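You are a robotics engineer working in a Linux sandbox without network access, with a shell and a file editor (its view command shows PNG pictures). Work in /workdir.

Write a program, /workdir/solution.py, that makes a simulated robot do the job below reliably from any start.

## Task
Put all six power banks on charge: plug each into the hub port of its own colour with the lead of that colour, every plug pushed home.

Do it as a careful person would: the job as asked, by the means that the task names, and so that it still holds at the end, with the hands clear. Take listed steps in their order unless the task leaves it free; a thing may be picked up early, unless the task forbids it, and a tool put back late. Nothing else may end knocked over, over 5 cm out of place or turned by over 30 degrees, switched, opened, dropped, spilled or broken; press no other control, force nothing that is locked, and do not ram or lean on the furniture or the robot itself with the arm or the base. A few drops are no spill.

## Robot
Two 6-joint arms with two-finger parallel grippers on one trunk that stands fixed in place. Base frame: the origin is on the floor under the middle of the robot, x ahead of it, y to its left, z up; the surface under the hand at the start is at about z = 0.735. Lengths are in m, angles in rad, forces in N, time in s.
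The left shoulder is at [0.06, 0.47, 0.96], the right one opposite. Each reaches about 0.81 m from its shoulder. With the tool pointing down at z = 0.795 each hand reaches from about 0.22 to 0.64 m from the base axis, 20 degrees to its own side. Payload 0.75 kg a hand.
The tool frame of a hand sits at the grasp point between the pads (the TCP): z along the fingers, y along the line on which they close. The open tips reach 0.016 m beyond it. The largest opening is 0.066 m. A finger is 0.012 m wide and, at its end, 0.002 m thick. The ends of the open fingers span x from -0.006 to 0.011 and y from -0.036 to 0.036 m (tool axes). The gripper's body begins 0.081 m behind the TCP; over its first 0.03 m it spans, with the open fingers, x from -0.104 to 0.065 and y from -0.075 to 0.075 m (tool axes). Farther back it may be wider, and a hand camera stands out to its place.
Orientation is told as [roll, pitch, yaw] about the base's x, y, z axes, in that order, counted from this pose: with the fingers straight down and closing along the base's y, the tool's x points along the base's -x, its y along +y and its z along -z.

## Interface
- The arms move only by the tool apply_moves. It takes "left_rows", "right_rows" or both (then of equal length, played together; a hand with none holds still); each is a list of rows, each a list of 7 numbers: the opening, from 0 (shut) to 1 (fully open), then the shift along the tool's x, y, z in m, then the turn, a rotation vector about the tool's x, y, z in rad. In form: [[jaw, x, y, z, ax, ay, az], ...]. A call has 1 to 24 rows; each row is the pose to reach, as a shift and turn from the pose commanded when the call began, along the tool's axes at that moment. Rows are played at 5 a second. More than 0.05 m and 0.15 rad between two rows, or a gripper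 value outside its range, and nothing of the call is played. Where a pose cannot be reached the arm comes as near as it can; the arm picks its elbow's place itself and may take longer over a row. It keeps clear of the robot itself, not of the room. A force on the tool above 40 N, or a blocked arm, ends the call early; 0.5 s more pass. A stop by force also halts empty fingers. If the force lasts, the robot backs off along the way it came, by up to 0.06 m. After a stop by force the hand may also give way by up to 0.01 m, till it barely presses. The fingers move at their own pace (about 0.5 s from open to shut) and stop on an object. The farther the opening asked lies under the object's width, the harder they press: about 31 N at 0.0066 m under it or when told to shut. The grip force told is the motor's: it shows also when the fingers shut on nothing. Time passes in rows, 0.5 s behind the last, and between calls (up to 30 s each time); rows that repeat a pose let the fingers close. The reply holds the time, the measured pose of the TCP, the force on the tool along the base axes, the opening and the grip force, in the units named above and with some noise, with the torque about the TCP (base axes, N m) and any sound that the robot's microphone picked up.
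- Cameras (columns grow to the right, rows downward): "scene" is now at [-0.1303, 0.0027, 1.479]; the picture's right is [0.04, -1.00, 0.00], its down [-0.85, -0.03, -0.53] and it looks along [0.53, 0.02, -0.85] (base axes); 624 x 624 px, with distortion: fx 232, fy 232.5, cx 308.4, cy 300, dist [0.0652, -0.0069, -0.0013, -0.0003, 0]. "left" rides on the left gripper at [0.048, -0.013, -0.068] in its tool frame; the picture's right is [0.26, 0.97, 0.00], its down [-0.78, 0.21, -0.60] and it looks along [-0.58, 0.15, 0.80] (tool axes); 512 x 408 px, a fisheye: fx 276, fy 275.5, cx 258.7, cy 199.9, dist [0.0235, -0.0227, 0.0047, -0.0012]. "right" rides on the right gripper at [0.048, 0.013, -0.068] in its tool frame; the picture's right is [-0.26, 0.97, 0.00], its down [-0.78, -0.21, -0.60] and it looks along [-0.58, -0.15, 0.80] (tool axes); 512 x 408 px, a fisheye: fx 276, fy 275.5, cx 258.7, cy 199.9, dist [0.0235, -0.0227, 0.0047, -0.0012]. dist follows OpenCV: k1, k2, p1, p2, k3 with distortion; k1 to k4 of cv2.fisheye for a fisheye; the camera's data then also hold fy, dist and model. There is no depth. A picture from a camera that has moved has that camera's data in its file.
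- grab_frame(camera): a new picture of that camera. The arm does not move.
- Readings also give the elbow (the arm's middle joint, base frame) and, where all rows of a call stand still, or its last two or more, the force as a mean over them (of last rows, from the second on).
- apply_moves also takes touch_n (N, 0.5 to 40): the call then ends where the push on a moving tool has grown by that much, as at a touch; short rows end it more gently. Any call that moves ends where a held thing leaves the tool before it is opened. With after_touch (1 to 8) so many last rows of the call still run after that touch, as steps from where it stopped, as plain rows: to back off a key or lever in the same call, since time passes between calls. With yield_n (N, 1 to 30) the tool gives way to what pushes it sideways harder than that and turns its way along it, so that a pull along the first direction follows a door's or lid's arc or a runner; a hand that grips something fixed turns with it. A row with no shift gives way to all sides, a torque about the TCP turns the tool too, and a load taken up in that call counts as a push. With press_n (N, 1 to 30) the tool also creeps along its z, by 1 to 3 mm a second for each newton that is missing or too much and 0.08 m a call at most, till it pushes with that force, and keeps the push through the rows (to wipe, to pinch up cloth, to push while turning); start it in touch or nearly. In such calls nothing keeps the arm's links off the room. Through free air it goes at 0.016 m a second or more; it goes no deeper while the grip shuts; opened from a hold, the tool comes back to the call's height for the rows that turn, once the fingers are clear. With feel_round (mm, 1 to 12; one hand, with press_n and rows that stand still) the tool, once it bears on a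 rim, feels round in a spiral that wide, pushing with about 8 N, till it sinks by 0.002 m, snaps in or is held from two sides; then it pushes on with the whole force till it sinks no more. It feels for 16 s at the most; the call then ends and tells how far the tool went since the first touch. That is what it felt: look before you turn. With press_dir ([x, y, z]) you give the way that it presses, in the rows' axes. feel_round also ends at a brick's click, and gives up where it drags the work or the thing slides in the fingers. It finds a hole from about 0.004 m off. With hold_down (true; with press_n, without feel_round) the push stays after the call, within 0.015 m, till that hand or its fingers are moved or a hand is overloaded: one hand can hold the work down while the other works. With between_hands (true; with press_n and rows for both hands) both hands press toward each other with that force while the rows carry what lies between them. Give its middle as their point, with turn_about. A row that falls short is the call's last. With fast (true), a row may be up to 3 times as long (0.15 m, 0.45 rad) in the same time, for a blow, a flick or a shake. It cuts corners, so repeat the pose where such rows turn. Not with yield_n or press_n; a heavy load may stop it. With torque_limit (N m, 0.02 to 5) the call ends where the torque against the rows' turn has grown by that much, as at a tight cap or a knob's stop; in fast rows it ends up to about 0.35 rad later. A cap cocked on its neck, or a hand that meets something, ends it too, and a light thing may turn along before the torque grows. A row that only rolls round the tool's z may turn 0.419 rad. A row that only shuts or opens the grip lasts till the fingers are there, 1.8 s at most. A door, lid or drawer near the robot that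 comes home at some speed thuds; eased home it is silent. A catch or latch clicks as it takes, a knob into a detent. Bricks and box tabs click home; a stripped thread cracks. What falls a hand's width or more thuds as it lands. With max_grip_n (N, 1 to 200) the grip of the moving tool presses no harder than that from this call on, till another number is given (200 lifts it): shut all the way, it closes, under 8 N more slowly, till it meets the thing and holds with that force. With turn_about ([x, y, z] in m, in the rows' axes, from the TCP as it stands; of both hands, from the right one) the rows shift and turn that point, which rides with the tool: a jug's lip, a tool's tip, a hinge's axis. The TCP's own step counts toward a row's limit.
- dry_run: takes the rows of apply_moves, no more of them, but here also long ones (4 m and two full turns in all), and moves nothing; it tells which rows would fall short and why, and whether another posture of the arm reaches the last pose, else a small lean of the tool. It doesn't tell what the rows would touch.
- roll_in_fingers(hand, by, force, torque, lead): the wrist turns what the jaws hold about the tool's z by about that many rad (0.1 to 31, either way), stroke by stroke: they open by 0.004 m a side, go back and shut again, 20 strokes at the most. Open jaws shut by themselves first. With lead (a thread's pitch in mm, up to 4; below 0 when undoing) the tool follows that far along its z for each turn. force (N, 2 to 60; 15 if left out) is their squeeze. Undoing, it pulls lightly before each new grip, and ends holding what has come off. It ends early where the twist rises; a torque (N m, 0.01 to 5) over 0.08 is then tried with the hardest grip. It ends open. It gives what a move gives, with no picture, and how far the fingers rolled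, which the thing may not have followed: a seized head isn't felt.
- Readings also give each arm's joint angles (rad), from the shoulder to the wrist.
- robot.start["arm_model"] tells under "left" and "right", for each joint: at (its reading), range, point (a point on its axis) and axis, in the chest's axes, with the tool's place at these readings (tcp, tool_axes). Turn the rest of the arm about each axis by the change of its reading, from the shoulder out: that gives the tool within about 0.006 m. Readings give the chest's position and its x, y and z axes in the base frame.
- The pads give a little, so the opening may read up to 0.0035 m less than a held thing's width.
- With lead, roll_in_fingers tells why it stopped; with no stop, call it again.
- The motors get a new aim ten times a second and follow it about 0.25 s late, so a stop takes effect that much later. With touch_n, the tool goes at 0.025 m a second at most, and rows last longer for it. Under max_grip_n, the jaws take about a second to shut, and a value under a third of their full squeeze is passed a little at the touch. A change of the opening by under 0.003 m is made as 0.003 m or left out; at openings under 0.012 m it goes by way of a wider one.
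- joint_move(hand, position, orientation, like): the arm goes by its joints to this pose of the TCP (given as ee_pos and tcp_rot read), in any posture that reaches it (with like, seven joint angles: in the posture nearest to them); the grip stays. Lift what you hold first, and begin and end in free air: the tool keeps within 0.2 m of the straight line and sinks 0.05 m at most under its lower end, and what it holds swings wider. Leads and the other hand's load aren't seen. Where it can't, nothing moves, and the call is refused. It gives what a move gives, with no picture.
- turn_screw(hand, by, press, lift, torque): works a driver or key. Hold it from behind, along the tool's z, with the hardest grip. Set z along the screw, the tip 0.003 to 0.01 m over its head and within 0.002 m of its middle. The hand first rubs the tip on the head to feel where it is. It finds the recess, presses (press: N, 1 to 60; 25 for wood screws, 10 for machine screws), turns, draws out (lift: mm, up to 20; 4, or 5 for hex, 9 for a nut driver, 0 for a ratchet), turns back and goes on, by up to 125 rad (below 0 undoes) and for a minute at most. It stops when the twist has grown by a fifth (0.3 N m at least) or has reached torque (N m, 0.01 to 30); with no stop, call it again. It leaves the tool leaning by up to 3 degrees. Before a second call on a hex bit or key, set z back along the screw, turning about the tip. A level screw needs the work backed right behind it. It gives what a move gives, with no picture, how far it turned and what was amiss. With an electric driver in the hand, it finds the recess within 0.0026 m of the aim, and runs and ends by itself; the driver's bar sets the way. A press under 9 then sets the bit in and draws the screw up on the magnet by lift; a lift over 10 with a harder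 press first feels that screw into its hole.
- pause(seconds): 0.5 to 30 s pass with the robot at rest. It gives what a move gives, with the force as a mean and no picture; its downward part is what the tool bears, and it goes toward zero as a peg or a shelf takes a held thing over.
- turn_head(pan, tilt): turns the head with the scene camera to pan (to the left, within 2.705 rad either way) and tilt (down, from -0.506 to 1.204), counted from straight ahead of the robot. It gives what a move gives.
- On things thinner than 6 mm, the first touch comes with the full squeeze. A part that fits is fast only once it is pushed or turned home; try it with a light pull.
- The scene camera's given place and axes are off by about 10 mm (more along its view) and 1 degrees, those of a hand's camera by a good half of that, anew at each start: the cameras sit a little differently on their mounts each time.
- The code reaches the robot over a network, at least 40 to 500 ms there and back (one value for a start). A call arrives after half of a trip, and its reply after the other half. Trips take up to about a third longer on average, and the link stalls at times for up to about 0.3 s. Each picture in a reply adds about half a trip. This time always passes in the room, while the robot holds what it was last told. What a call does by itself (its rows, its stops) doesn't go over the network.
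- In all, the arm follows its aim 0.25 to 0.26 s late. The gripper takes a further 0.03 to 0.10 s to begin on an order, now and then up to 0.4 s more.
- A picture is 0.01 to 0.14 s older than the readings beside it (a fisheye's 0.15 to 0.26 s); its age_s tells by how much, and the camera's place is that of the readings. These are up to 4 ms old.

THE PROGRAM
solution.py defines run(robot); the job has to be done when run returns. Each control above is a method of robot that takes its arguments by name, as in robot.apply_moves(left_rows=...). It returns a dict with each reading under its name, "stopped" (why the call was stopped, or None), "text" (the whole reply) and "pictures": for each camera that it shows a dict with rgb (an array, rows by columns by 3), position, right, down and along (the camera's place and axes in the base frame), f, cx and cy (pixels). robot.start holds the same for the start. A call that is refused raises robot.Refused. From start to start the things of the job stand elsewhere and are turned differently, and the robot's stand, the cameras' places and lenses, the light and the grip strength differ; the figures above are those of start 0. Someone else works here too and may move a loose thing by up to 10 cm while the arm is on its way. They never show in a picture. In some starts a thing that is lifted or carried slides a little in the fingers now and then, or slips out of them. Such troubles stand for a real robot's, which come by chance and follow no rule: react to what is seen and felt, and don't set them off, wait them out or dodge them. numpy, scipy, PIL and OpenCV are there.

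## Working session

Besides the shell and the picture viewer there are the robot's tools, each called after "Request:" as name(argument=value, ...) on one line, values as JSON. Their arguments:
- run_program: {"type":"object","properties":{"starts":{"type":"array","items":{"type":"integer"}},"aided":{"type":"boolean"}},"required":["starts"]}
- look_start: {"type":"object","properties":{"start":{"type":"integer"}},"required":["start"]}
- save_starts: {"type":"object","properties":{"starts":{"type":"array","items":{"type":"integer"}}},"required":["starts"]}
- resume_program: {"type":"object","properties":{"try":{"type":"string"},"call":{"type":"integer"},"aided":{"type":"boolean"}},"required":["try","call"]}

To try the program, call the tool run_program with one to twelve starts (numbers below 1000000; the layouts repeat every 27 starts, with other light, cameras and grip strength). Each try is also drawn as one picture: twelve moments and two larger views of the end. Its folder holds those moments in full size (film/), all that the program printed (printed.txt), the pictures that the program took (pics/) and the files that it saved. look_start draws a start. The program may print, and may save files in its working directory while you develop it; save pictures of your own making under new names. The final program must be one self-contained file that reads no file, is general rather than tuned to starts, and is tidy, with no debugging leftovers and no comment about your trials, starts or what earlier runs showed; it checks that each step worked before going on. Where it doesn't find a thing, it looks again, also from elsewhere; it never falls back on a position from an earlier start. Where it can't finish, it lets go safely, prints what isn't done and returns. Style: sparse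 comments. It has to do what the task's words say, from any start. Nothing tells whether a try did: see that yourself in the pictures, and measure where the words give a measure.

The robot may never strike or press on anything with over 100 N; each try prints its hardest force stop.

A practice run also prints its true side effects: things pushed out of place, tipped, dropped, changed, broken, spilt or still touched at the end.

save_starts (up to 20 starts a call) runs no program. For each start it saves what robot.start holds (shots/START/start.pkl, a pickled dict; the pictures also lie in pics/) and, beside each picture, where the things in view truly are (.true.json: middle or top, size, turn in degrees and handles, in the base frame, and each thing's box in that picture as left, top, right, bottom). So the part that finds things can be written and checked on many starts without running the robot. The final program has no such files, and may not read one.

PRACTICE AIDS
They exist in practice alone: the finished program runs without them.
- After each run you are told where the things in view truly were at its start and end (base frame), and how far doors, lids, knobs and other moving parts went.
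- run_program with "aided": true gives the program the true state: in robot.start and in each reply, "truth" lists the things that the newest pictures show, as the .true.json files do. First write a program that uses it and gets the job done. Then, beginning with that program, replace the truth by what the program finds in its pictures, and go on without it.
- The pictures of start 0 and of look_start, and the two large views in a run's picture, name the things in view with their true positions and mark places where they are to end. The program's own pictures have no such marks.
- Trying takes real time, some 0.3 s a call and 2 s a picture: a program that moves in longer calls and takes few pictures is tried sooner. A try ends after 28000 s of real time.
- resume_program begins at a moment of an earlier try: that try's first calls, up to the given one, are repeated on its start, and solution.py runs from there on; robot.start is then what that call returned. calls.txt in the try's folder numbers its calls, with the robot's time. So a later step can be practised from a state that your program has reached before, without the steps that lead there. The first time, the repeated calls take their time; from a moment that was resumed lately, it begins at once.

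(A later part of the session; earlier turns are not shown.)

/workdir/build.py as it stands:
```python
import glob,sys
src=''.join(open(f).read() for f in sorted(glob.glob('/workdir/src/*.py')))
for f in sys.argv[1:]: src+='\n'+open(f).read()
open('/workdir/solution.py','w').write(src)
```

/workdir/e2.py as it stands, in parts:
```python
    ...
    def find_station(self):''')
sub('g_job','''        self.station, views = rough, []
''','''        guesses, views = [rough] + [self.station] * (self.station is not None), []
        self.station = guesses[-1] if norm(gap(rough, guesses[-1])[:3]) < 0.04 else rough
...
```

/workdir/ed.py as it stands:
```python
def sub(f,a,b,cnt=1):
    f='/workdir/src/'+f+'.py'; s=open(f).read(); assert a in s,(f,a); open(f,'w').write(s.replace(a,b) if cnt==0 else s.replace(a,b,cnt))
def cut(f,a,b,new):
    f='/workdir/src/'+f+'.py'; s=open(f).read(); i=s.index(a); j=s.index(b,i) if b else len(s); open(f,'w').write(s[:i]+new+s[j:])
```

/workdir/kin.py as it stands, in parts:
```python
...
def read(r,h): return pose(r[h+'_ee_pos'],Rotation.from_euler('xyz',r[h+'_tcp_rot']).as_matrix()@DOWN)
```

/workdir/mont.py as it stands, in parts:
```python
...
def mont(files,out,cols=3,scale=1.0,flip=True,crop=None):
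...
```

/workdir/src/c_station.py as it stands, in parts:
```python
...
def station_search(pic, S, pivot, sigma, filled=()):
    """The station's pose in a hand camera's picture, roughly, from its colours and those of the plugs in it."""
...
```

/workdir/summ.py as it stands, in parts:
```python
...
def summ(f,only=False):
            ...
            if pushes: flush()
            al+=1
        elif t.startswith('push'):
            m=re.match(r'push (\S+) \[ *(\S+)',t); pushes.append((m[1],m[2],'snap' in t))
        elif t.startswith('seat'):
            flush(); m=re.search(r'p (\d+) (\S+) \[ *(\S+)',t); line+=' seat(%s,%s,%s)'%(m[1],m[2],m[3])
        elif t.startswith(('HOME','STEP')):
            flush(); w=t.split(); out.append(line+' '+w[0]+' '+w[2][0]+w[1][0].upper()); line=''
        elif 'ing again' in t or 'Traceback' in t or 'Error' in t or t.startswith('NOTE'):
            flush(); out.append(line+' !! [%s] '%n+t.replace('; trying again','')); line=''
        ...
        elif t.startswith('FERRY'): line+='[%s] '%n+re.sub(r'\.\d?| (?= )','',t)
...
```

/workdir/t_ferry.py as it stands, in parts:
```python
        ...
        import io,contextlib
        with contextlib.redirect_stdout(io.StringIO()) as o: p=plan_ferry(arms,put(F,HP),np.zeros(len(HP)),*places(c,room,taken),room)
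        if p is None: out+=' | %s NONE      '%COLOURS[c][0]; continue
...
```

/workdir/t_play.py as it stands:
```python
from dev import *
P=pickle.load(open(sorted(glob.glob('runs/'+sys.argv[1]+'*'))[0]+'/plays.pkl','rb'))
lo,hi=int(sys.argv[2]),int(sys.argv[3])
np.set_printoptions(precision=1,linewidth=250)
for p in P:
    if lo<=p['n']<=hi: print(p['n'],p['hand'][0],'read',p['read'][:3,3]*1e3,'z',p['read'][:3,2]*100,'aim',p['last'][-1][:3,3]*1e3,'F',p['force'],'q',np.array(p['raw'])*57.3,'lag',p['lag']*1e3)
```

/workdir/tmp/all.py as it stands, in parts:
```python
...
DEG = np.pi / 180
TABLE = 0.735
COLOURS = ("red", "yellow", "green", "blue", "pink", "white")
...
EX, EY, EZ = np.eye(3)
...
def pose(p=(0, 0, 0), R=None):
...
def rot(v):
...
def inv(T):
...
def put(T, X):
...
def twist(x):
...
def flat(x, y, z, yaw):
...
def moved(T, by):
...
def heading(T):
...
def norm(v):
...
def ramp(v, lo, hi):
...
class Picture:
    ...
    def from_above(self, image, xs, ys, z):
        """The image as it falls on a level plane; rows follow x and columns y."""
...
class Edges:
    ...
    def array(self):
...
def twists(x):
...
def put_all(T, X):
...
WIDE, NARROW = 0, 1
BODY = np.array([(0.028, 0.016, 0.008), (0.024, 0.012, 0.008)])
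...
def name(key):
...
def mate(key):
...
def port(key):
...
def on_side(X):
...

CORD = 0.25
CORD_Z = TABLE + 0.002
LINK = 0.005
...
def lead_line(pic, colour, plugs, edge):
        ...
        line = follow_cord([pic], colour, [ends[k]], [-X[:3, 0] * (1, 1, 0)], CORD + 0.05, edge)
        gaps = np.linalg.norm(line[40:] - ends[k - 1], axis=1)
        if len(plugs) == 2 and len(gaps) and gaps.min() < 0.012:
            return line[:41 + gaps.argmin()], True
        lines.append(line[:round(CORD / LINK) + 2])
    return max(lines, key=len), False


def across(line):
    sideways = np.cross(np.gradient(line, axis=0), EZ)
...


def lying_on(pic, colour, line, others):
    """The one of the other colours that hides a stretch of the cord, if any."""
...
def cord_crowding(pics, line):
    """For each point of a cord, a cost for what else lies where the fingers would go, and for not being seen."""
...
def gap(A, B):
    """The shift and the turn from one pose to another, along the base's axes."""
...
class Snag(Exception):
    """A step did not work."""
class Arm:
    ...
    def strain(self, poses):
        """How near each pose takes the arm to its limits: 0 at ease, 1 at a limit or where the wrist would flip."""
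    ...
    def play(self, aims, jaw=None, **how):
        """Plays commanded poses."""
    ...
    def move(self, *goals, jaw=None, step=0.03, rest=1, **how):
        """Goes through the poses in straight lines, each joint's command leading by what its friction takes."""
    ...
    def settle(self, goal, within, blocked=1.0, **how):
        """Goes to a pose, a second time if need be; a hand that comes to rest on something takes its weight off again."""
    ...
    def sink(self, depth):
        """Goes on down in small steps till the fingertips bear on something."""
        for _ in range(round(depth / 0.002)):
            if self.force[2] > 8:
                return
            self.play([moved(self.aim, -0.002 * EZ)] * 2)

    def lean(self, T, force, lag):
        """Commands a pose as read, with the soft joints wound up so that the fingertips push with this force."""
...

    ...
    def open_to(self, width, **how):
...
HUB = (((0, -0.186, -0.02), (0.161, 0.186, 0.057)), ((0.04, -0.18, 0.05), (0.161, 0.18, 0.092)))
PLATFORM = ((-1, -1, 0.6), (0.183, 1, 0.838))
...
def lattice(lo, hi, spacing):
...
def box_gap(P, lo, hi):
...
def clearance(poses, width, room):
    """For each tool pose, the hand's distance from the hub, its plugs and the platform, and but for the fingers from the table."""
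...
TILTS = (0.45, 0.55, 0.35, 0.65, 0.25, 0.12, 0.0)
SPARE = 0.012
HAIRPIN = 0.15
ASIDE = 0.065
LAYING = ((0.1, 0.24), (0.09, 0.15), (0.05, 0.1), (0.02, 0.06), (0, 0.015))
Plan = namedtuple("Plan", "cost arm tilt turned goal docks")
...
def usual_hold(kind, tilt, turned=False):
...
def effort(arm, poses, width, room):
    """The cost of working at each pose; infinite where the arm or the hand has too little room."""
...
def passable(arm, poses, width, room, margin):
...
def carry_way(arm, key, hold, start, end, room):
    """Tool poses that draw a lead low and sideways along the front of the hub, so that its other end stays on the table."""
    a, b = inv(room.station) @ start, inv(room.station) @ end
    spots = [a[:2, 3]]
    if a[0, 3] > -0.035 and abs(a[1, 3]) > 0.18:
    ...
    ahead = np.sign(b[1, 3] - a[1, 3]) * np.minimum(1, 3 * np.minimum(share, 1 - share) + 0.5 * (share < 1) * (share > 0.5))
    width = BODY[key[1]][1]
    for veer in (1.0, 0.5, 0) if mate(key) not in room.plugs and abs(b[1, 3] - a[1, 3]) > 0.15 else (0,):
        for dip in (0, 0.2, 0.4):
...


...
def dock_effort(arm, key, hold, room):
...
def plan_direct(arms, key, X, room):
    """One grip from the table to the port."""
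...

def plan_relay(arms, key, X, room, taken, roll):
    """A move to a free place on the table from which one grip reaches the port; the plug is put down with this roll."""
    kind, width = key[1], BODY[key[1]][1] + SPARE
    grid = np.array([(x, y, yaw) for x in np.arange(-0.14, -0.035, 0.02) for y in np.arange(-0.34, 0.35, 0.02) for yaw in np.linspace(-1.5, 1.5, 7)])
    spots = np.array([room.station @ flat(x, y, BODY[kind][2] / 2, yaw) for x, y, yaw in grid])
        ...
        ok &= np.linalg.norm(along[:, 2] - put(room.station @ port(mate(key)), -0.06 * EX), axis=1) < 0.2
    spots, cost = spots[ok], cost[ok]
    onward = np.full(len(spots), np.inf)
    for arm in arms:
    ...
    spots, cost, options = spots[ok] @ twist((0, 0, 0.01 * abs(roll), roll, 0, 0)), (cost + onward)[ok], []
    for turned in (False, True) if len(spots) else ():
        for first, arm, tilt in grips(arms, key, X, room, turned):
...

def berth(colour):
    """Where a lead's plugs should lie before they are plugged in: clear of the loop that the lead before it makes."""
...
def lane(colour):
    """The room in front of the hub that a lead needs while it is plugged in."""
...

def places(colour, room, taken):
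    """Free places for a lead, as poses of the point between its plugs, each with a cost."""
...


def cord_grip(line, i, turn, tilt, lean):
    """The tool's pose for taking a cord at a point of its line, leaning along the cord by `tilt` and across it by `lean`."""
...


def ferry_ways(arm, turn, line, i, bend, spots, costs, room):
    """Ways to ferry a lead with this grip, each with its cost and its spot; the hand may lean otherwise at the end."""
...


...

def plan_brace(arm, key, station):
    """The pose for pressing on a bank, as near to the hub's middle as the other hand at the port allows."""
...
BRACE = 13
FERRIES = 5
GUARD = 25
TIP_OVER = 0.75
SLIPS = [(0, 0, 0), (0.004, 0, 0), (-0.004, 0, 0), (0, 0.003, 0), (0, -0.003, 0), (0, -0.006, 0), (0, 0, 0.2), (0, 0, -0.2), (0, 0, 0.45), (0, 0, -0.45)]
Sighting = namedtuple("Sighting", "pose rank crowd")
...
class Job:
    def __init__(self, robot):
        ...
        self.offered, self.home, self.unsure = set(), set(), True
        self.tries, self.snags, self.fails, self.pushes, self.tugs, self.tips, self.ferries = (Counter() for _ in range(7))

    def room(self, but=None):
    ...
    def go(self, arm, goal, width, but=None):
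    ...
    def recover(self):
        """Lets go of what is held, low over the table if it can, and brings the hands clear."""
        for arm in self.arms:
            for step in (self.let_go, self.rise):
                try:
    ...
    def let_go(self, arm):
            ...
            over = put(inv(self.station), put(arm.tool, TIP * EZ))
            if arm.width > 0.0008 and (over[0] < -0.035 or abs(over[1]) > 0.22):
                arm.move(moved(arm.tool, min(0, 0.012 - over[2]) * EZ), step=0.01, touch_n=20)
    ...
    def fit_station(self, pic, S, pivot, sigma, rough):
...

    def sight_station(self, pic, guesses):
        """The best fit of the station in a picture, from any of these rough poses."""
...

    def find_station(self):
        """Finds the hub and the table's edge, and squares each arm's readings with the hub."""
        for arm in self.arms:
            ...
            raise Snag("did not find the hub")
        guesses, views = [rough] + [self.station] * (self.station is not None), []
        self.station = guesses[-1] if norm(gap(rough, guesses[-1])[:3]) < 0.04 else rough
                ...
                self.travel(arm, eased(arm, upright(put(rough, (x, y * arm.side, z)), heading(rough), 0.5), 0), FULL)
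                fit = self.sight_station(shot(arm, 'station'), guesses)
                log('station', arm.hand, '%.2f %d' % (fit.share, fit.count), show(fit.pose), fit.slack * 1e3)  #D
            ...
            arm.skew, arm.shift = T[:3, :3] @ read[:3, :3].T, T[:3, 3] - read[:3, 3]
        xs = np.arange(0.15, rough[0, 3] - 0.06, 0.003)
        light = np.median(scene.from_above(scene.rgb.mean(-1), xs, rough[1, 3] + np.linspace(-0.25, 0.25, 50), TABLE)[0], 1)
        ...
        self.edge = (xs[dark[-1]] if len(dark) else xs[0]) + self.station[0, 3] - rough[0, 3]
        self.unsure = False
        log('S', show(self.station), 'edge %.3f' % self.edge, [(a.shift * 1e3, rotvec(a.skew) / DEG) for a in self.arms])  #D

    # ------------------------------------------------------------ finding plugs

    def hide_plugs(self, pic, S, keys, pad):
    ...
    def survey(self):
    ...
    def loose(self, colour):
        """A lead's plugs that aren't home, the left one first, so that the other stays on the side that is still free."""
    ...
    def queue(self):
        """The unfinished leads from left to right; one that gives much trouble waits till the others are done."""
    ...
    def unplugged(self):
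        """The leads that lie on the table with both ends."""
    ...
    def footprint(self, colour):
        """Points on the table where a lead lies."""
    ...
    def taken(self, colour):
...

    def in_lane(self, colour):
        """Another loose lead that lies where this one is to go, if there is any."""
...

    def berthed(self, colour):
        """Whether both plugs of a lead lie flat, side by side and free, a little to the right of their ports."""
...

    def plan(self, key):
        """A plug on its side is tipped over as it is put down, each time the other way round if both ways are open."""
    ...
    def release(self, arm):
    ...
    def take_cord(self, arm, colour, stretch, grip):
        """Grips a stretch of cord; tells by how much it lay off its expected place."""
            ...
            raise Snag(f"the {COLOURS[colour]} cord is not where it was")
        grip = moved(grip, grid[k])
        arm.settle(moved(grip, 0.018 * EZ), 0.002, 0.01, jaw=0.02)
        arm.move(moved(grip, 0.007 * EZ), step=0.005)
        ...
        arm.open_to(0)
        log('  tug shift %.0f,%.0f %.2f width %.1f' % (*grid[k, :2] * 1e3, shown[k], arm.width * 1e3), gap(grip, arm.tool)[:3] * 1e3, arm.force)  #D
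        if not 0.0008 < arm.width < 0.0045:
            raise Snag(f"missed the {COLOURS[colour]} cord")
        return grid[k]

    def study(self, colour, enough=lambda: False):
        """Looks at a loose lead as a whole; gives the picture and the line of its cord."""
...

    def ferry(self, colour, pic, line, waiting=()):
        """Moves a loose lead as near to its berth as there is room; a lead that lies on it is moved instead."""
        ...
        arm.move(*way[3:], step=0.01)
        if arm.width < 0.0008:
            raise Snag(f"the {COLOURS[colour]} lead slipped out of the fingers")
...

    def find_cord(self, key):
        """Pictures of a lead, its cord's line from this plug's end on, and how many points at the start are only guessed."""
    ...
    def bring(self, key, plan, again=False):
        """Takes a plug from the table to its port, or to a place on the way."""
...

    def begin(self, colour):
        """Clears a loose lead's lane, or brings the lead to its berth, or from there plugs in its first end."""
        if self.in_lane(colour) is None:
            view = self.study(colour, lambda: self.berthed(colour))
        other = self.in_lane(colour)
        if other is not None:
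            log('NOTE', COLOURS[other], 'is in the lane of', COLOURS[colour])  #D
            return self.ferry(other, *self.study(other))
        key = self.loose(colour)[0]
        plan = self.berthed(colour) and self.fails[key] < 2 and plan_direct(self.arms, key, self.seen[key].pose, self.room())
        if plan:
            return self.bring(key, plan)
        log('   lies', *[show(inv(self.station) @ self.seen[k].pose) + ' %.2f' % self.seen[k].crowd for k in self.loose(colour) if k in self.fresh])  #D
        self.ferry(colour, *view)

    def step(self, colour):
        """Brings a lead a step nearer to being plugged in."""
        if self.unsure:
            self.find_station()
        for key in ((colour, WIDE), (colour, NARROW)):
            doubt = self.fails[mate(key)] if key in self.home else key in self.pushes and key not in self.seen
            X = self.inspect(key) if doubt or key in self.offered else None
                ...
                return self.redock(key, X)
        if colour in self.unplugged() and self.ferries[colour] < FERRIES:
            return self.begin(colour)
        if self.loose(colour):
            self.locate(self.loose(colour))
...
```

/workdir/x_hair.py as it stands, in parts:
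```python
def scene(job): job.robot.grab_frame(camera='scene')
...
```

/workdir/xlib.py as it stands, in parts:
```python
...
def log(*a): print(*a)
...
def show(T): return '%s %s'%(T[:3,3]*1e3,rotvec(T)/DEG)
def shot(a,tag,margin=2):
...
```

```bash
cd /workdir; cat > e3.py <<'E'
from ed import *
cut('g_job','    def sight_station','    def find_station','''    def sight_station(self, pic, rough):
        """The best fit of the station in a picture, from a pose that may be some centimetres off."""
        pivot, sigma, hidden, fits = pose(pic.cam[:3, 3]), np.r_[0.025, 0.025, 0.015, 0.06, 0.06, 0.07], pic.hidden, []
        for S in [rough] + [station_search(pic, rough, pivot, t * sigma, self.home)[0] for t in (1, 0.4)]:
            pic.hidden = hidden.copy()
            self.hide_plugs(pic, S, self.room().plugs, 0.003)
            fits += [self.fit_station(pic, S, pivot, 0.5 * sigma, searched) for searched in (False, True)]
        return max(fits, key=lambda fit: fit.merit)

''')
cut('g_job','        guesses, views = [rough]','        for arm in self.arms:\n            for x, y, z','        self.station, views = rough, []\n')
sub('g_job',"shot(arm, 'station'), guesses)","shot(arm, 'station'), rough)")
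sub('c_ucord','CORD = 0.25\n','CORD = 0.26\n')
cut('c_ucord','        gaps = np.linalg.norm(line[40:]','        lines.append','''        gaps = np.linalg.norm(line[48:59] - ends[k - 1], axis=1)
        if len(plugs) == 2 and len(gaps) and gaps.min() < 0.012:
            return line[:49 + gaps.argmin()], True
''')
sub('f_plan','LAYING = ((0.1, 0.24), (0.09, 0.15), (0.05, 0.1), (0.02, 0.06), (0, 0.015))','LAYING = ((0.15, 0.26), (0.15, 0.16), (0.085, 0.13), (0.035, 0.085), (0.008, 0.045), (0, 0.015))')
sub('f_plan','''    a, b = inv(room.station) @ start, inv(room.station) @ end
''','''    a, b, width = inv(room.station) @ start, inv(room.station) @ end, BODY[key[1]][1]
    slide = [X @ inv(hold) for X in (start, moved(start, 0.012 * EZ), moved(end, 0.012 * EZ), end)]
    if b[2, 3] < 0.02 and norm(gap(a, b)[:3]) < 0.075 and passable(arm, slide, width, room, 0.008):
        return slide[1:]
''')
sub('f_plan','''    width = BODY[key[1]][1]
    for veer''','''    for veer''')
cut('f_plan','def plan_relay(','    grid = np.array([(x, y, yaw) for x in np.arange(-0.14','''def onward(arms, key, spots, room):
    """For each pose of a plug on the table, the cost of taking it from there to its port."""
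    cost = np.full(len(spots), np.inf)
    for arm, tilt in product(arms, TILTS):
        hold = usual_hold(key[1], tilt)
        docking = 2 * dock_effort(arm, key, hold, room) + 6 * (tilt - 0.45) ** 2
        if np.isfinite(docking):
            cost = np.minimum(cost, docking + 1.5 * effort(arm, spots @ inv(hold), BODY[key[1]][1] + SPARE, room))
    return cost


def plan_relay(arms, key, X, room, taken, roll):
    """A move to a free place on the table from which one grip reaches the port; the plug is put down with this roll."""
    kind, width = key[1], BODY[key[1]][1] + SPARE
''')
cut('f_plan','    spots, cost = spots[ok], cost[ok]\n','    for turned in (False, True) if len(spots)','''    spots, cost = spots[ok], cost[ok] + onward(arms, key, spots[ok], room)
    ok = np.isfinite(cost)
    spots, cost, options = spots[ok] @ twist((0, 0, 0.01 * abs(roll), roll, 0, 0)), cost[ok], []
''')
cut('f_plan','def places(','def cord_grip','''def places(arms, colour, room, taken):
    """The best free places for a lead, as poses of the point between its plugs, each with a cost."""
    grid = np.array(list(product(np.arange(-0.095, 0.25, 0.015), berth(colour)[1] + np.arange(-0.72, 0.72, 0.015), np.linspace(-0.9, 1.2, 8))))
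    spots = room.station @ twists(np.c_[grid[:, :2], np.zeros((len(grid), 3)), grid[:, 2]])
    points = put_all(spots, np.array([(x, y, 0) for x in np.linspace(0.01, -HAIRPIN, 7) for y in (-0.028, 0.028)]))
    free = KDTree(taken[:, :2]).query(points[..., :2])[0]
    from_hub = box_gap(put(inv(room.station), points), *HUB[0]).min(1)
    depth = points[:, :6, 0].min(1) - room.edge
    cost = 10 * np.linalg.norm(grid[:, :2] - berth(colour), axis=1) + grid[:, 2] ** 2 + 3 * ramp(free[:, :6].min(1), 0.04, 0.01)
    cost += ramp(free.min(1), 0.03, 0) + ramp(from_hub, 0.04, 0.01) + 2 * ramp(depth, 0.05, 0.02)
    ok = (free[:, :6].min(1) > 0.012) & (from_hub > np.where(grid[:, 0] < -0.03, 0.018, 0.05)) & (depth > 0.02)
    ok &= (abs(points[..., 1] - room.station[1, 3]).max(1) < 0.5) & (points[..., 0].min(1) > PLATFORM[1][0] - 0.025)
    best = np.flatnonzero(ok)[np.argsort(cost[ok])[:800]]
    spots, cost = spots[best], cost[best]
    for kind, y in ((WIDE, 0.028), (NARROW, -0.028)) if len(best) else ():
        cost += 0.6 * np.minimum(onward(arms, (colour, kind), spots @ pose((0, y, BODY[kind][2] / 2)), room), 1.5)
    return spots, cost


''')
cut('f_plan','def ferry_ways(','def plan_brace','''def ferry_ways(arm, turn, line, i, spots, costs, room):
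    """Ways to ferry a lead with this grip, each with its cost and its spot; the hand may lean otherwise at the end."""
    ahead = across(line)[i] * np.sign(across(line)[i] @ (line.mean(0) - line[i]))
    bend = flat(*line[i, :2], TABLE, np.arctan2(ahead[1], ahead[0]))
    leans = np.array(list(product((0, 0.3, -0.3, 0.55, -0.55, 0.8, 1.0), (0, 0.25, -0.25, 0.45, -0.45))))
    grips = np.array([cord_grip(line, i, turn, *lean) for lean in leans])
    first = effort(arm, grips, CORD_JAW, room) + np.maximum(arm.strain(pose(LAYING[0][1] * EZ) @ grips), 0.5) ** 4
    first = np.where(leans[:, 0] < 0.6, first + leans ** 2 @ (1.5, 6), np.inf)
    for lean, H in zip(leans, inv(bend) @ grips) if np.isfinite(first).any() else ():
        joined = first + ((leans - lean) ** 2).sum(1)
        G, poses = grips[joined.argmin()], np.array([spots @ pose((x - HAIRPIN, 0, z)) @ H for x, z in LAYING])
        strains = np.array([arm.strain(stage) for stage in poses])
        for early in range(3):
            end = len(LAYING) - early
            total = costs + joined.min() + strains[:end].max(0) ** 2 + 0.3 * lean @ lean + 0.15 * early ** 2
            ok = np.flatnonzero(strains[:end].max(0) < 0.88)
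            ok = ok[np.argsort(total[ok])[:40]]
            for k in ok[clearance(poses[end - 1, ok], 0.014, room) > 0.01][:2] if len(ok) else ():
                yield total[k], [G, moved(G, LAYING[0][1] * EZ), *poses[:end, k]], spots[k]


def plan_ferry(arms, line, crowd, spots, costs, room):
    """Lifts a lead by the middle of its cord till it hangs, and lays it out with its plugs at one of the spots.

    crowd: a cost for each point of the line.  Gives the arm, the point's number, the tool's poses and the spot.
    """
    holds = sorted((crowd[i] + 0.06 * (i - middle(line)) ** 2, i) for i in range(middle(line) - 2, middle(line) + 3) if line[i, 0] > room.edge - 0.04)
    for own, i in holds if len(spots) else ():
        options = [(cost, arm, way, spot) for arm, turn in product(arms, (0, np.pi)) if own < 0.9
                   for cost, way, spot in ferry_ways(arm, turn, line, i, spots, costs, room)]
        for cost, arm, way, spot in sorted(options, key=lambda option: option[0]):
            if passable(arm, way, 0.004, room, 0.008):
                log('  ferry cost %.2f' % (own + cost), arm.hand, i - middle(line), len(way), show(inv(room.station) @ spot), 'lean %.2f' % way[0][2, 1])  #D
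                return arm, i, way, spot
    return None


def plan_draw(arms, key, X, other, bend, room, taken):
    """A short pull on a plug that brings the middle of its cord into the open, away from the robot and the table's edge."""
    kind, along = key[1], put(X, -BODY[key[1]][0] * EX) - bend
    along = along * (1, 1, 0) / norm(along[:2])
    pulls = np.array([d * rot(a * EZ) @ along for d in (0.03, 0.045, 0.06) for a in np.linspace(-0.9, 0.9, 7)])
    spots, bends = np.array([moved(X, pull) for pull in pulls]), bend + 0.7 * np.outer(pulls @ along, along)
    body, tree = put_all(spots, np.outer([0.01, -0.015, -0.04], EX)), KDTree(taken[:, :2])
    free = KDTree(np.r_[taken[:, :2], put(other, np.outer([0.01, -0.015, -0.04], EX))[:, :2]]).query(body[..., :2])[0].min(1)
    cost = 3 * ramp(free, 0.035, 0.015) + 2 * ramp(tree.query(bends[:, :2])[0], 0.025, 0.005) + 10 * (X - other)[:3, 3] @ along
    cost += 30 * np.maximum(max(room.edge, PLATFORM[1][0] + 0.07) - bends[:, 0], 0) + ((pulls - np.outer(pulls @ along, along)) ** 2).sum(1) * 300
    cost[(free < 0.012) | (body[..., 0].min(1) < room.edge + 0.02) | (box_gap(put(inv(room.station), body), *HUB[0]).min(1) < 0.012)] = np.inf
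    options = []
    for first, arm, tilt in grips(arms, key, X, room):
        total = cost + first + (tilt - 0.35) ** 2 + effort(arm, spots @ inv(usual_hold(kind, tilt)), BODY[kind][1] + SPARE, room)
        options.append(Plan(total.min(), arm, tilt, False, spots[total.argmin()], False))
    return min((plan for plan in options if np.isfinite(plan.cost)), key=lambda plan: plan.cost, default=None)


''')
sub('f_plan','HAIRPIN = 0.15\n','HAIRPIN = 0.15\nCORD_JAW = 0.024\n')
sub('c_ucord','def across(line):','''def middle(line):
    return max(len(line), round(CORD / LINK)) // 2


def across(line):''')
sub('d_arm','''        for _ in range(round(depth / 0.002)):
            if self.force[2] > 8:
                return
            self.play([moved(self.aim, -0.002 * EZ)] * 2)''','''        for _ in range(round(depth / 0.0015)):
            if self.force[2] > 7:
                return
            self.play([moved(self.aim, -0.0015 * EZ)] * 2)''')
cut('g_job','        grip = moved(grip, grid[k])\n',"        log('  tug shift",'''        # A leaning hand keeps the cord by its lower finger; the upper one would pass over it.
        grip = moved(grip, grid[k] + grip[:3, 1] * (1, 1, 0) * np.clip(0.016 * grip[2, 1], -0.004, 0.004))
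        arm.settle(moved(grip, 0.02 * EZ), 0.002, 0.01, jaw=CORD_JAW)
        arm.move(moved(grip, (0.007 + abs(grip[2, 1]) * CORD_JAW / 2) * EZ), step=0.005)
        for depth, width in ((0.012, 0.016), (0.003, 0.008), (0.003, 0)):
            arm.sink(depth)
            arm.open_to(width)
''')
sub('g_job','''        if not 0.0008 < arm.width < 0.0045:
            raise Snag(f"missed the {COLOURS[colour]} cord")
''','''        arm.move(moved(arm.tool, 0.006 * EZ))
        if not THREAD < arm.width < 0.0045:
            raise Snag(f"missed the {COLOURS[colour]} cord")
''')
sub('g_job','arm.width > 0.0008 and','arm.width > THREAD and')
sub('g_job','if arm.width < 0.0008:','if arm.width < THREAD:')
sub('g_job','GUARD = 25\n','GUARD = 25\nTHREAD = 0.0003\n')
sub('g_job','FERRIES = 5','FERRIES = 7')
E
python3 e3.py; python3 t_play.py 030_start26 519 519 >/dev/null; grep -ao "width 0\.[0-9]" runs/0[23]*/printed.txt | cut -d: -f2 | sort | uniq -c | head
```

```text
    452 width 0.0
      1 width 0.5
      1 width 0.7
      1 width 0.9
```

```bash
cd /workdir; cat > e4.py <<'E'
from ed import *
cut('d_arm','        for _ in range(round(depth / 0.0015)):','    def lean','''        for _ in range(round(depth / 0.0015) * (self.force[2] < 11)):
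            height = self.read[2, 3]
            self.play([moved(self.aim, -0.0015 * EZ)] * 2)
            if self.force[2] > (6.5 if height - self.read[2, 3] < 0.0006 else 11):
                return

''')
cut('g_job','    def ferry(self','    def find_cord','''    def shift(self, colour, pic, line, direct=None, waiting=()):
        """Moves a loose lead as near to its berth as there is room; a lead that lies on it is moved instead.

        direct: a plan for plugging it in from where it lies, for the case that it can't be laid any nearer.
        """
        others = [other for other in self.unplugged() if other not in (colour, *waiting) and self.ferries[other] < FERRIES - 2]
        top = lying_on(pic, colour, line, others) if len(line) > 8 else None
        if top is not None:
            log('NOTE', COLOURS[top], 'lies on', COLOURS[colour])  #D
            return self.shift(top, *self.study(top), None, (colour, *waiting))
        before = self.queue()[:self.queue().index(colour)] if colour in self.queue() else self.queue()
        taken = np.vstack([self.taken(colour)] + [put(self.station, lattice(*lane(other), 0.015)) for other in before])
        self.ferries[colour] += 1
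        if len(line) < middle(line) + 5:
            raise Snag(f"could not follow the {COLOURS[colour]} cord")
        crowd = cord_crowding([pic], line) + np.random.default_rng(sum(self.tries.values())).random(len(line)) * min(0.1 * self.misses[colour], 0.3)
        plan = self.misses[colour] % 3 < 2 and plan_ferry(self.arms, line, crowd, *places(self.arms, colour, self.room(), taken), self.room())
        key, off = self.loose(colour)[0], lambda X: norm((inv(self.station) @ X)[:2, 3] - berth(colour))
        if direct and off(self.seen[key].pose) < (off(plan[3]) + 0.06 if plan else 0.2):
            return self.bring(key, direct)
        self.misses[colour] += 1
        if plan:
            self.ferry(colour, line, *plan)
        else:
            self.draw(colour, line[middle(line)])
        self.misses[colour] = 0

    def draw(self, colour, bend):
        """Pulls a lead a little way by one of its plugs."""
        poses = {key: self.seen[key].pose for key in self.loose(colour) if key in self.fresh}
        plans = {key: plan_draw(self.arms, key, X, poses.get(mate(key), X), bend, self.room(), self.taken(colour)) for key, X in poses.items() if not on_side(X)}
        costs = {key: plan.cost + 10 * self.seen[key].crowd + self.fails[key] for key, plan in plans.items() if plan}
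        if not costs:
            raise Snag(f"found no way to move the {COLOURS[colour]} lead")
        key = min(costs, key=costs.get)
        log('NOTE draw', name(key), (plans[key].goal - poses[key])[:2, 3] * 1e3, 'bend', bend * 1e3)  #D
        self.bring(key, plans[key])

    def ferry(self, colour, line, arm, i, way, spot):
        log('FERRY', COLOURS[colour], arm.hand, i, (inv(self.station) @ spot)[:2, 3] * 1e3, '%.0f' % (heading(inv(self.station) @ spot) / DEG))  #D
        self.take_cord(arm, colour, line[i - 8:i + 9], way[0])
        self.lines.pop(colour, None)
        arm.move(moved(arm.tool, 0.1 * EZ), step=0.015, touch_n=GUARD)
        arm.move(*way[1:3], step=0.02, rest=3)
        arm.move(*way[3:], step=0.01)
        slipped = arm.width < THREAD
        self.release(arm)
        self.last = (colour, WIDE)  #D
        for key, y in (((colour, WIDE), 0.028), ((colour, NARROW), -0.028)):
            self.seen[key], self.guess[key], self.fails[key] = Sighting(spot @ pose(y * EY), 0, 0), put(spot, y * EY)[:2], 0
            self.fresh.discard(key)
        if slipped:
            raise Snag(f"the {COLOURS[colour]} lead slipped out of the fingers")

''')
cut('g_job','    def berthed(','    def plan(self','''    def neat(self, colour):
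        """Whether both plugs of a lead lie flat, side by side and free, and not to the left of their berth."""
        keys = self.loose(colour)
        if not self.fresh >= set(keys):
            return False
        left, right = (inv(self.station) @ self.seen[key].pose for key in keys)
        flat_out = all(abs(heading(X)) < 1.45 and not on_side(X) for X in (left, right)) and (inv(right) @ left)[1, 3] > 0.02
        return flat_out and left[1, 3] < berth(colour)[1] + 0.06 and all(self.seen[key].crowd < 0.08 for key in keys)

    def berthed(self, colour):
        return self.neat(colour) and norm((inv(self.station) @ self.seen[self.loose(colour)[0]].pose)[:2, 3] - berth(colour)) < 0.07

''')
cut('g_job','    def begin(','    def step(','''    def begin(self, colour):
        """Clears a loose lead's lane, or brings the lead to its berth, or from there plugs in its first end."""
        if self.in_lane(colour) is None:
            view = self.study(colour, lambda: self.berthed(colour))
        other = self.in_lane(colour)
        if other is not None:
            log('NOTE', COLOURS[other], 'is in the lane of', COLOURS[colour])  #D
            return self.shift(other, *self.study(other))
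        key = self.loose(colour)[0]
        direct = self.neat(colour) and self.fails[key] < 2 and plan_direct(self.arms, key, self.seen[key].pose, self.room())
        if direct and self.berthed(colour):
            return self.bring(key, direct)
        log('   lies', *[show(inv(self.station) @ self.seen[k].pose) + ' %.2f' % self.seen[k].crowd for k in self.loose(colour) if k in self.fresh])  #D
        self.shift(colour, *view, direct)

''')
sub('g_job','self.tips, self.ferries = (Counter() for _ in range(7))','self.tips, self.ferries, self.misses = (Counter() for _ in range(8))')
E
python3 e4.py; python3 build.py xlib.py; python3 lint.py; sed -i 's/places(c,room,taken)/places(arms,c,room,taken)/; s/p\[1\]-26,.H.\*(len(p\[2\])<7)/p[1]-26,"H"*(8-len(p[2]))/' t_ferry.py; time python3 t_ferry.py
```

```text
undefined {}
unused ['rays', 'MM', 'run', 'SCENE']
set only ['used', 'x']
no attr []
 0 | rl 0.65 i0  -15    0  17 | yl 1.60 i0   -0    0  -0 | gl 0.36 i0H    0    0  -0 | br 0.86 i0HH    0    0  -0 | pr 0.87 i0H    0    0  -0 | wr 0.70 i0   15  -30  -0 9.2
 1 | rl 0.22 i0   -0    0  -0 | yr 1.64 i0  -15    0 -17 | gl 1.40 i0    0    0  -0 | br 0.24 i0   -0    0  -0 | pr 0.25 i0    0    0  -0 | wr 0.74 i0  -15    0 -17 9.8
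 2 | rl 1.65 i0   60  135  -0 | yl 3.90 i0   90  270  -0 | gl 4.89 i0H   45  315  17 | br 2.62 i0H   45 -180 -34 | pr 3.21 i0   45 -120 -34 | wr 1.95 i0H   45  -75 -34 7.6
 3 | rl 1.11 i0H    0    0  -0 | yl 1.22 i0HH   -0    0  -0 | gl 3.11 i0HH  -15   15  17 | br 0.48 i0H    0    0  -0 | pr 1.20 i0   -0    0 -17 | w NONE       3.7
 4 | rl 0.97 i0HH    0    0  -0 | y NONE       | gl 1.64 i0HH   15   15  -0 | br 1.72 i0HH   15    0  -0 | pr 1.48 i0   60 -105  -0 | wr 1.38 i0   45  -60 -17 8.7
 5 | rl 1.09 i0   15  -15  -0 | yl 1.34 i0    0    0 -17 | gl 1.38 i0H    0   15  -0 | br 0.33 i0    0    0  -0 | pr 0.34 i0  -15    0 -17 | wr 0.40 i0    0    0  -0 7.4
 6 | rl 0.31 i0   -0    0  -0 | yl 1.38 i0   -0    0  -0 | gl 1.47 i0   -0   15  -0 | br 0.26 i0   -0    0  -0 | pr 0.16 i0   -0    0  -0 | wr 0.25 i0    0    0  -0 7.7
 7 | rl 0.33 i0H    0    0  -0 | yl 1.14 i0H    0   15  -0 | gl 1.29 i0HH    0    0  -0 | br 0.45 i0H    0    0  -0 | pr 0.25 i0    0    0  -0 | w NONE       4.0
 8 | rl 0.14 i0    0    0  -0 | y NONE       | gl 0.69 i0   -0    0  -0 | br 1.03 i0H  -15    0 -17 | pr 0.37 i0   -0    0  -0 | wr 0.18 i0   -0    0  -0 8.1
 9 | rl 0.39 i0    0    0  -0 | y NONE       | gl 0.82 i0H  -15    0  -0 | br 1.04 i0    0    0  -0 | p NONE       | wr 0.14 i0   -0    0  -0 8.3
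10 | rl 0.57 i0    0    0  -0 | y NONE       | gl 0.87 i0   -0   15  -0 | br 1.13 i0  -15    0 -17 | pr 0.45 i0    0    0  -0 | wr 0.14 i0    0    0  -0 8.1
11 | rl 0.85 i0   -0    0  -0 | yl 1.46 i0H    0    0  -0 | gl 2.48 i0HH   -0   15  -0 | br 0.36 i0    0    0  -0 | pr 0.46 i0  -15    0 -17 | wr 1.61 i0  -15    0 -17 7.4
12 | rl 0.17 i0    0    0  -0 | y NONE       | gl 0.46 i0    0    0  -0 | br 0.98 i0  -15  -15 -17 | pr 1.27 i0    0    0  -0 | wr 1.07 i-1    0    0  -0 8.2
13 | rl 0.30 i0H   -0    0  -0 | yl 1.27 i0HH    0    0  -0 | g NONE       | br 0.86 i0   15   15  -0 | pr 1.46 i0   15   15  -0 | wr 1.46 i0   60  -60 -17 8.1
14 | rl 0.52 i0H    0    0  -0 | yr 2.05 i0HH   -0    0  -0 | gl 1.84 i0HH   -0   15  -0 | b NONE       | pr 2.07 i0   90 -135 -17 | wr 2.65 i0   90  -75 -17 7.2
15 | rl 0.89 i0H    0    0  -0 | yl 2.12 i0H    0   15  -0 | gl 2.02 i0H    0   15  -0 | br 0.45 i0    0    0  -0 | pr 0.52 i0    0    0  -0 | wr 1.39 i0    0    0  -0 7.6
16 | rl 1.09 i0  -15    0  17 | yl 1.80 i0H  -15   15  -0 | gl 1.83 i0H  -15   15  -0 | br 0.14 i0    0    0  -0 | pr 0.85 i0    0    0  -0 | w NONE       4.1
17 | rl 0.31 i0H    0    0  -0 | yl 1.45 i0H    0    0  -0 | gl 1.06 i0H    0   15  -0 | b NONE       | pr 0.26 i0    0    0  -0 | wr 0.35 i0    0    0  -0 8.3
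18 | rl 0.15 i0    0    0  -0 | yl 0.48 i0    0    0  -0 | gl 1.40 i0H  -15    0 -17 | br 0.83 i0    0    0  -0 | pr 0.16 i0    0    0  -0 | wr 0.20 i0    0    0  -0 8.3
19 | rl 0.25 i0   -0    0  -0 | yl 1.72 i0   -0   15  -0 | gl 1.38 i0    0   15  -0 | br 0.21 i0   -0    0  -0 | p NONE       | wr 0.54 i0  -15    0 -17 8.3
20 | rl 0.26 i0    0    0  -0 | yl 1.35 i2    0    0  -0 | gl 0.48 i0    0    0  -0 | br 0.89 i0H    0    0  -0 | pr 0.75 i0    0    0  -0 | wr 0.10 i0    0    0  -0 8.1
Still running in the background as job /tmp/bash_jobs.1000/eac79ee03893 (pid 8258).
```

```bash
cd /workdir; sleep 200; tail -6 /tmp/bash_jobs.1000/eac79ee03893/stdout; grep -a -h -m1 '^\(\[[0-9]*\]\)*S ' runs/02[4-7]_start*/printed.txt /dev/null | head -0; for s in $(seq 0 26); do f=$(ls -d runs/0[23]*_start$s 2>/dev/null | tail -1); [ -n "$f" ] && echo -n "$s: " && grep -a -m1 -o 'S \[.*edge [0-9.]*' $f/printed.txt || echo; done; python3 - <<'E'
from dev import *
ims=[]
for s in (2,4,13,14,23,25):
    im=cv2.imread(glob.glob('shots/%d/pics/*scene.png'%s)[0])[:,:,::-1][225:425,150:470]
    ims.append(cv2.resize(np.ascontiguousarray(im),None,fx=1.65,fy=1.65,interpolation=cv2.INTER_CUBIC))
mont(ims,'tmp/a.png',3,1,flip=False)
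E
```

```text
21 | rl 0.19 i0    0    0  -0 | yl 0.64 i0H   -0   15  -0 | gl 2.51 i1  -15   15  -0 | br 0.55 i0    0    0  -0 | pr 0.26 i0    0    0  -0 | wr 0.69 i0   -0    0  -0 8.3
22 | rl 0.83 i0H  -15   15  -0 | yr 1.05 i0   -0    0  -0 | gl 2.22 i0HH  -15   15  -0 | br 0.40 i0  -15    0 -17 | pr 0.60 i0  -15    0 -17 | wr 1.03 i0    0    0  -0 7.6
23 | rl 0.23 i0    0    0  -0 | yl 0.62 i0   -0   15  -0 | gl 1.23 i0H   -0   15  -0 | br 0.81 i0   -0    0  -0 | pr 0.79 i0   15    0  -0 | wr 0.98 i0   45  -60 -17 8.6
24 | rl 0.57 i0H    0    0  -0 | y NONE       | gl 1.70 i0HH  -15   15  -0 | br 0.39 i0    0    0  -0 | pr 0.50 i0    0    0 -17 | w NONE       4.1
25 | rl 0.42 i0H    0    0  -0 | yl 1.25 i0H   15   15  -0 | gl 2.14 i0HH   15   15  -0 | br 1.89 i0H   15   15  -0 | pr 1.52 i0   60 -105  -0 | wr 1.20 i0   60  -60  -0 8.5
26 | rl 0.26 i0   -0    0  -0 | yl 0.73 i0H    0   15  -0 | gl 1.16 i0   15   15  -0 | br 1.99 i0H   15   15  -0 | pr 1.53 i0   60 -105  -0 | w NONE       4.7
0: S [424.4  78.9 735. ] [ 0.   0.  -7.8] edge 0.246
1: S [489.3 -43.  735. ] [0.  0.  3.4] edge 0.251
2: S [ 351.8 -140.4  735. ] [0.  0.  1.1] edge 0.234
3: S [414.4 -83.1 735. ] [  0.    0.  -10.2] edge 0.230
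4: S [357.7   4.7 735. ] [ 0.   0.  -3.4] edge 0.225
5: S [452.5  -2.5 735. ] [ 0.   0.  12.2] edge 0.296
6: S [484.8 -35.3 735. ] [ 0.   0.  -8.5] edge 0.301
7: S [401.9 -49.9 735. ] [0.  0.  2.5] edge 0.248
8: S [484.2  38.8 735. ] [0.  0.  2.3] edge 0.300
9: S [431.2  20.1 735. ] [  0.    0.  -14.5] edge 0.220
10: S [456.9  29.6 735. ] [ 0.   0.  -0.8] edge 0.240
11: S [ 451.3 -129.3  735. ] [0.  0.  1.8] edge 0.249
12: S [474.7  73.6 735. ] [ 0.  0. -0.] edge 0.252
13: S [396.4 -72.  735. ] [  0.    0.  -11.8] edge 0.245
14: S [ 381.8 -119.6  735. ] [  0.    0.  -13.9] edge 0.231
15: S [ 471.1 -103.3  735. ] [ 0.   0.  10.5] edge 0.248
16: S [ 476.2 -124.4  735. ] [  0.    0.  -11.5] edge 0.253
17: S [387.5   1.1 735. ] [0. 0. 2.] edge 0.219
18: S [491.1   1.4 735. ] [0.  0.  1.1] edge 0.304
19: S [466.3 -52.7 735. ] [0. 0. 5.] edge 0.252
20: S [454.7  68.1 735. ] [ 0.   0.  -5.8] edge 0.253

22: 


25: 
26: S [450.1  17.1 735. ] [  0.    0.  -10.1] edge 0.311
```

View /workdir/tmp/a.png

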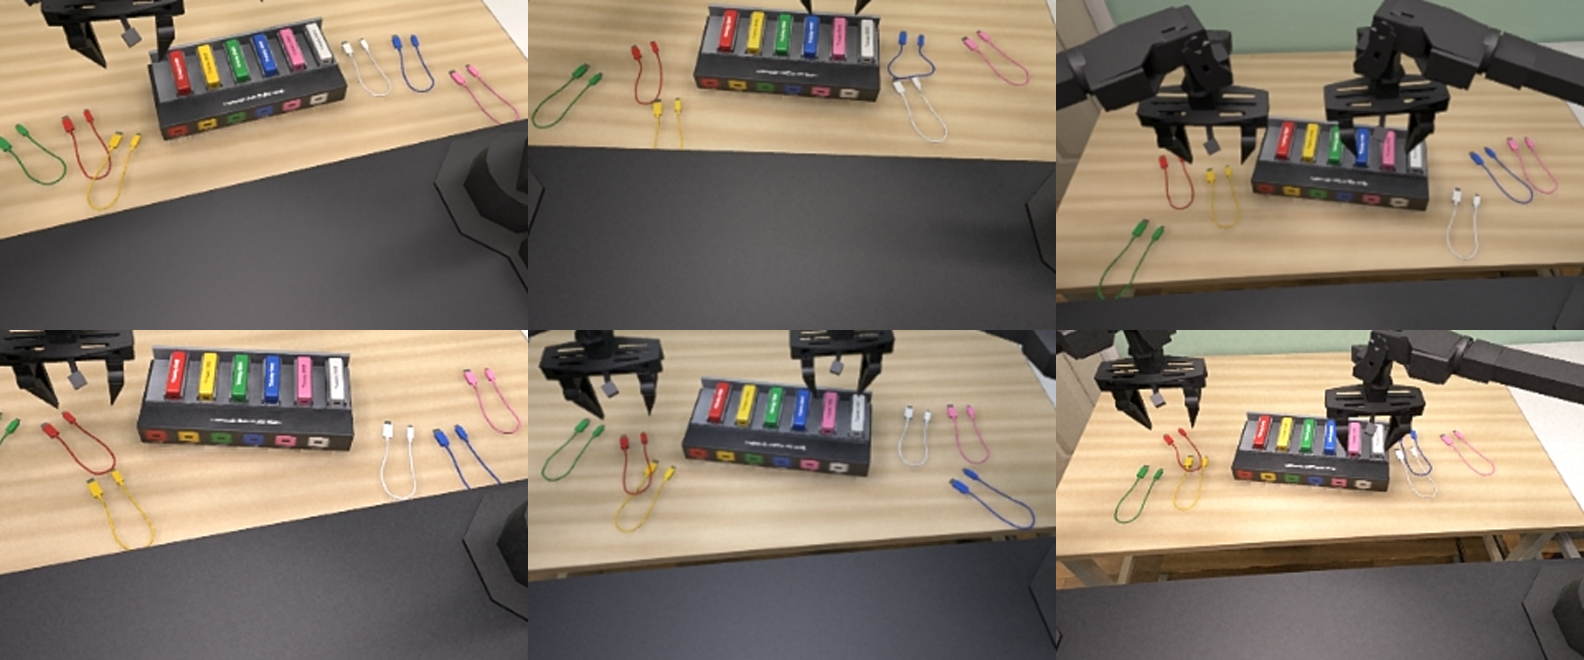

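```bash
cd /workdir; cat > e5.py <<'E'
from ed import *
cut('g_job','        xs = np.arange(0.15, rough','        self.unsure = False\n','')
sub('g_job','''"""Finds the hub and the table's edge, and squares each arm's readings with the hub."""''','''"""Finds the hub, and squares each arm's readings with it."""''')
sub('g_job',"'edge %.3f' % self.edge, ","")
sub('g_job','''    # ------------------------------------------------------------ finding plugs
''','''    def find_edge(self):
        """The table's front edge is the last sharp rise in brightness on the way to the hub."""
        edges = []
        for y in self.station[1, 3] + np.array([0.08, -0.16]):
            pic, xs = self.view((0.25, y), 0.17, 'edge'), np.arange(0.16, self.station[0, 3] - 0.06, 0.002)
            light, seen = pic.from_above(pic.rgb[..., 2], xs, y + np.linspace(-0.05, 0.05, 41), TABLE)
            rises = np.where(seen[4:] & seen[:-4], (light[4:] + 8) / (light[:-4] + 8), np.nan)
            sharp = (rises > 1.25).sum(1) > np.maximum(0.5 * np.isfinite(rises).sum(1), 8)
            edges.append(xs[1:-3][sharp].max(initial=PLATFORM[1][0] + 0.01))
        self.edge = max(edges)
        log('EDGE', np.array(edges) * 1e3)  #D

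    # ------------------------------------------------------------ finding plugs
''')
sub('g_job','''        self.find_station()
        self.survey()''','''        self.find_station()
        self.find_edge()
        self.survey()''')
cut('g_job','    def shift(self','    def ferry(self','''    def shift(self, colour, pic, line, direct=None, waiting=()):
        """Moves a loose lead toward its berth, or first a lead that lies on it; tells whether it found a way.

        direct: a plan for plugging it in from where it lies, for the case that it can't be laid any nearer.
        """
        if len(line) < middle(line) + 5:
            return False
        top = lying_on(pic, colour, line, [other for other in self.movable() if other not in (colour, *waiting)])
        if top is not None: log('NOTE', COLOURS[top], 'lies on', COLOURS[colour])  #D
        if top is not None and self.shift(top, *self.study(top), None, (colour, *waiting)):
            return True
        before = self.queue()[:self.queue().index(colour)] if colour in self.queue() else self.queue()
        taken = np.vstack([self.taken(colour)] + [put(self.station, lattice(*lane(other), 0.015)) for other in before])
        crowd = cord_crowding([pic], line) + np.random.default_rng(sum(self.tries.values())).random(len(line)) * min(0.1 * self.misses[colour], 0.3)
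        ferries = top is None and self.misses[colour] % 3 < 2
        plan = ferries and plan_ferry(self.arms, line, crowd, *places(self.arms, colour, self.room(), taken), self.room())
        key, off = self.loose(colour)[0], lambda X: norm((inv(self.station) @ X)[:2, 3] - berth(colour))
        if direct and off(self.seen[key].pose) < (off(plan[3]) + 0.06 if plan else 0.2):
            self.bring(key, direct)
            return True
        pull = plan or self.plan_pull(colour, line[middle(line)])
        if pull:
            self.moves[colour] += 1
            self.misses[colour] += 1
            self.ferry(colour, line, *plan) if plan else self.bring(*pull)
            self.misses[colour] = 0
        return bool(pull)

    def plan_pull(self, colour, bend):
        """The plug by which to pull a lead a little way, and the plan for it."""
        poses = {key: self.seen[key].pose for key in self.loose(colour) if key in self.fresh}
        plans = [(key, plan_draw(self.arms, key, X, poses.get(mate(key), X), bend, self.room(), self.taken(colour))) for key, X in poses.items()]
        plans = [(key, plan) for key, plan in plans if plan and not on_side(poses[key]) and self.seen[key].crowd < 0.15]
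        for key, plan in plans: log('NOTE draw', name(key), '%.2f %.2f' % (plan.cost, self.seen[key].crowd), (plan.goal - poses[key])[:2, 3] * 1e3, 'bend', bend * 1e3)  #D
        return min(plans, key=lambda pull: pull[1].cost + 10 * self.seen[pull[0]].crowd + self.fails[pull[0]], default=None)

''')
cut('g_job','    def in_lane(','    def neat','''    def movable(self):
        return [colour for colour in self.unplugged() if self.moves[colour] < MOVES - 3]

    def in_lane(self, colour):
        """The other loose leads that lie where this one is to go."""
        gaps = {other: box_gap(put(inv(self.station), self.footprint(other)) * (1, 1, 0), *lane(colour)) for other in self.movable()}
        return [other for other in gaps if other != colour and (gaps[other] < 0.002).any()]

''')
cut('g_job','    def begin(','    def step(','''    def begin(self, colour):
        """Clears a loose lead's lane, brings the lead to its berth, or from there plugs in its first end; tells whether it found a way."""
        view = self.study(colour, lambda: self.berthed(colour))
        for other in self.in_lane(colour):
            log('NOTE', COLOURS[other], 'is in the lane of', COLOURS[colour])  #D
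            if self.shift(other, *self.study(other)):
                return True
        key = self.loose(colour)[0]
        direct = self.neat(colour) and self.fails[key] < 2 and plan_direct(self.arms, key, self.seen[key].pose, self.room())
        if direct and self.berthed(colour):
            self.bring(key, direct)
            return True
        log('   lies', *[show(inv(self.station) @ self.seen[k].pose) + ' %.2f' % self.seen[k].crowd for k in self.loose(colour) if k in self.fresh])  #D
        return self.shift(colour, *view, direct)

''')
sub('g_job','''        if colour in self.unplugged() and self.ferries[colour] < FERRIES:
            return self.begin(colour)
''','''        if colour in self.unplugged() and self.moves[colour] < MOVES and self.begin(colour):
            return
''')
sub('g_job','FERRIES = 7','MOVES = 7')
sub('g_job','self.ferries, self.misses','self.moves, self.misses')
sub('f_plan','np.argsort(cost[ok])[:800]','np.argsort(cost[ok])[:500]')
E
python3 e5.py; grep -n "ferries\|FERRIES" src/*.py; python3 build.py xlib.py; python3 lint.py; sed -i "s/'ing again' in t or/t.startswith('EDGE') or 'ing again' in t or/" summ.py
```

```text
src/g_job.py:458:        ferries = top is None and self.misses[colour] % 3 < 2
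src/g_job.py:459:        plan = ferries and plan_ferry(self.arms, line, crowd, *places(self.arms, colour, self.room(), taken), self.room())
undefined {}
unused ['MM', 'SCENE', 'run', 'rays']
set only ['used', 'x']
no attr []
```

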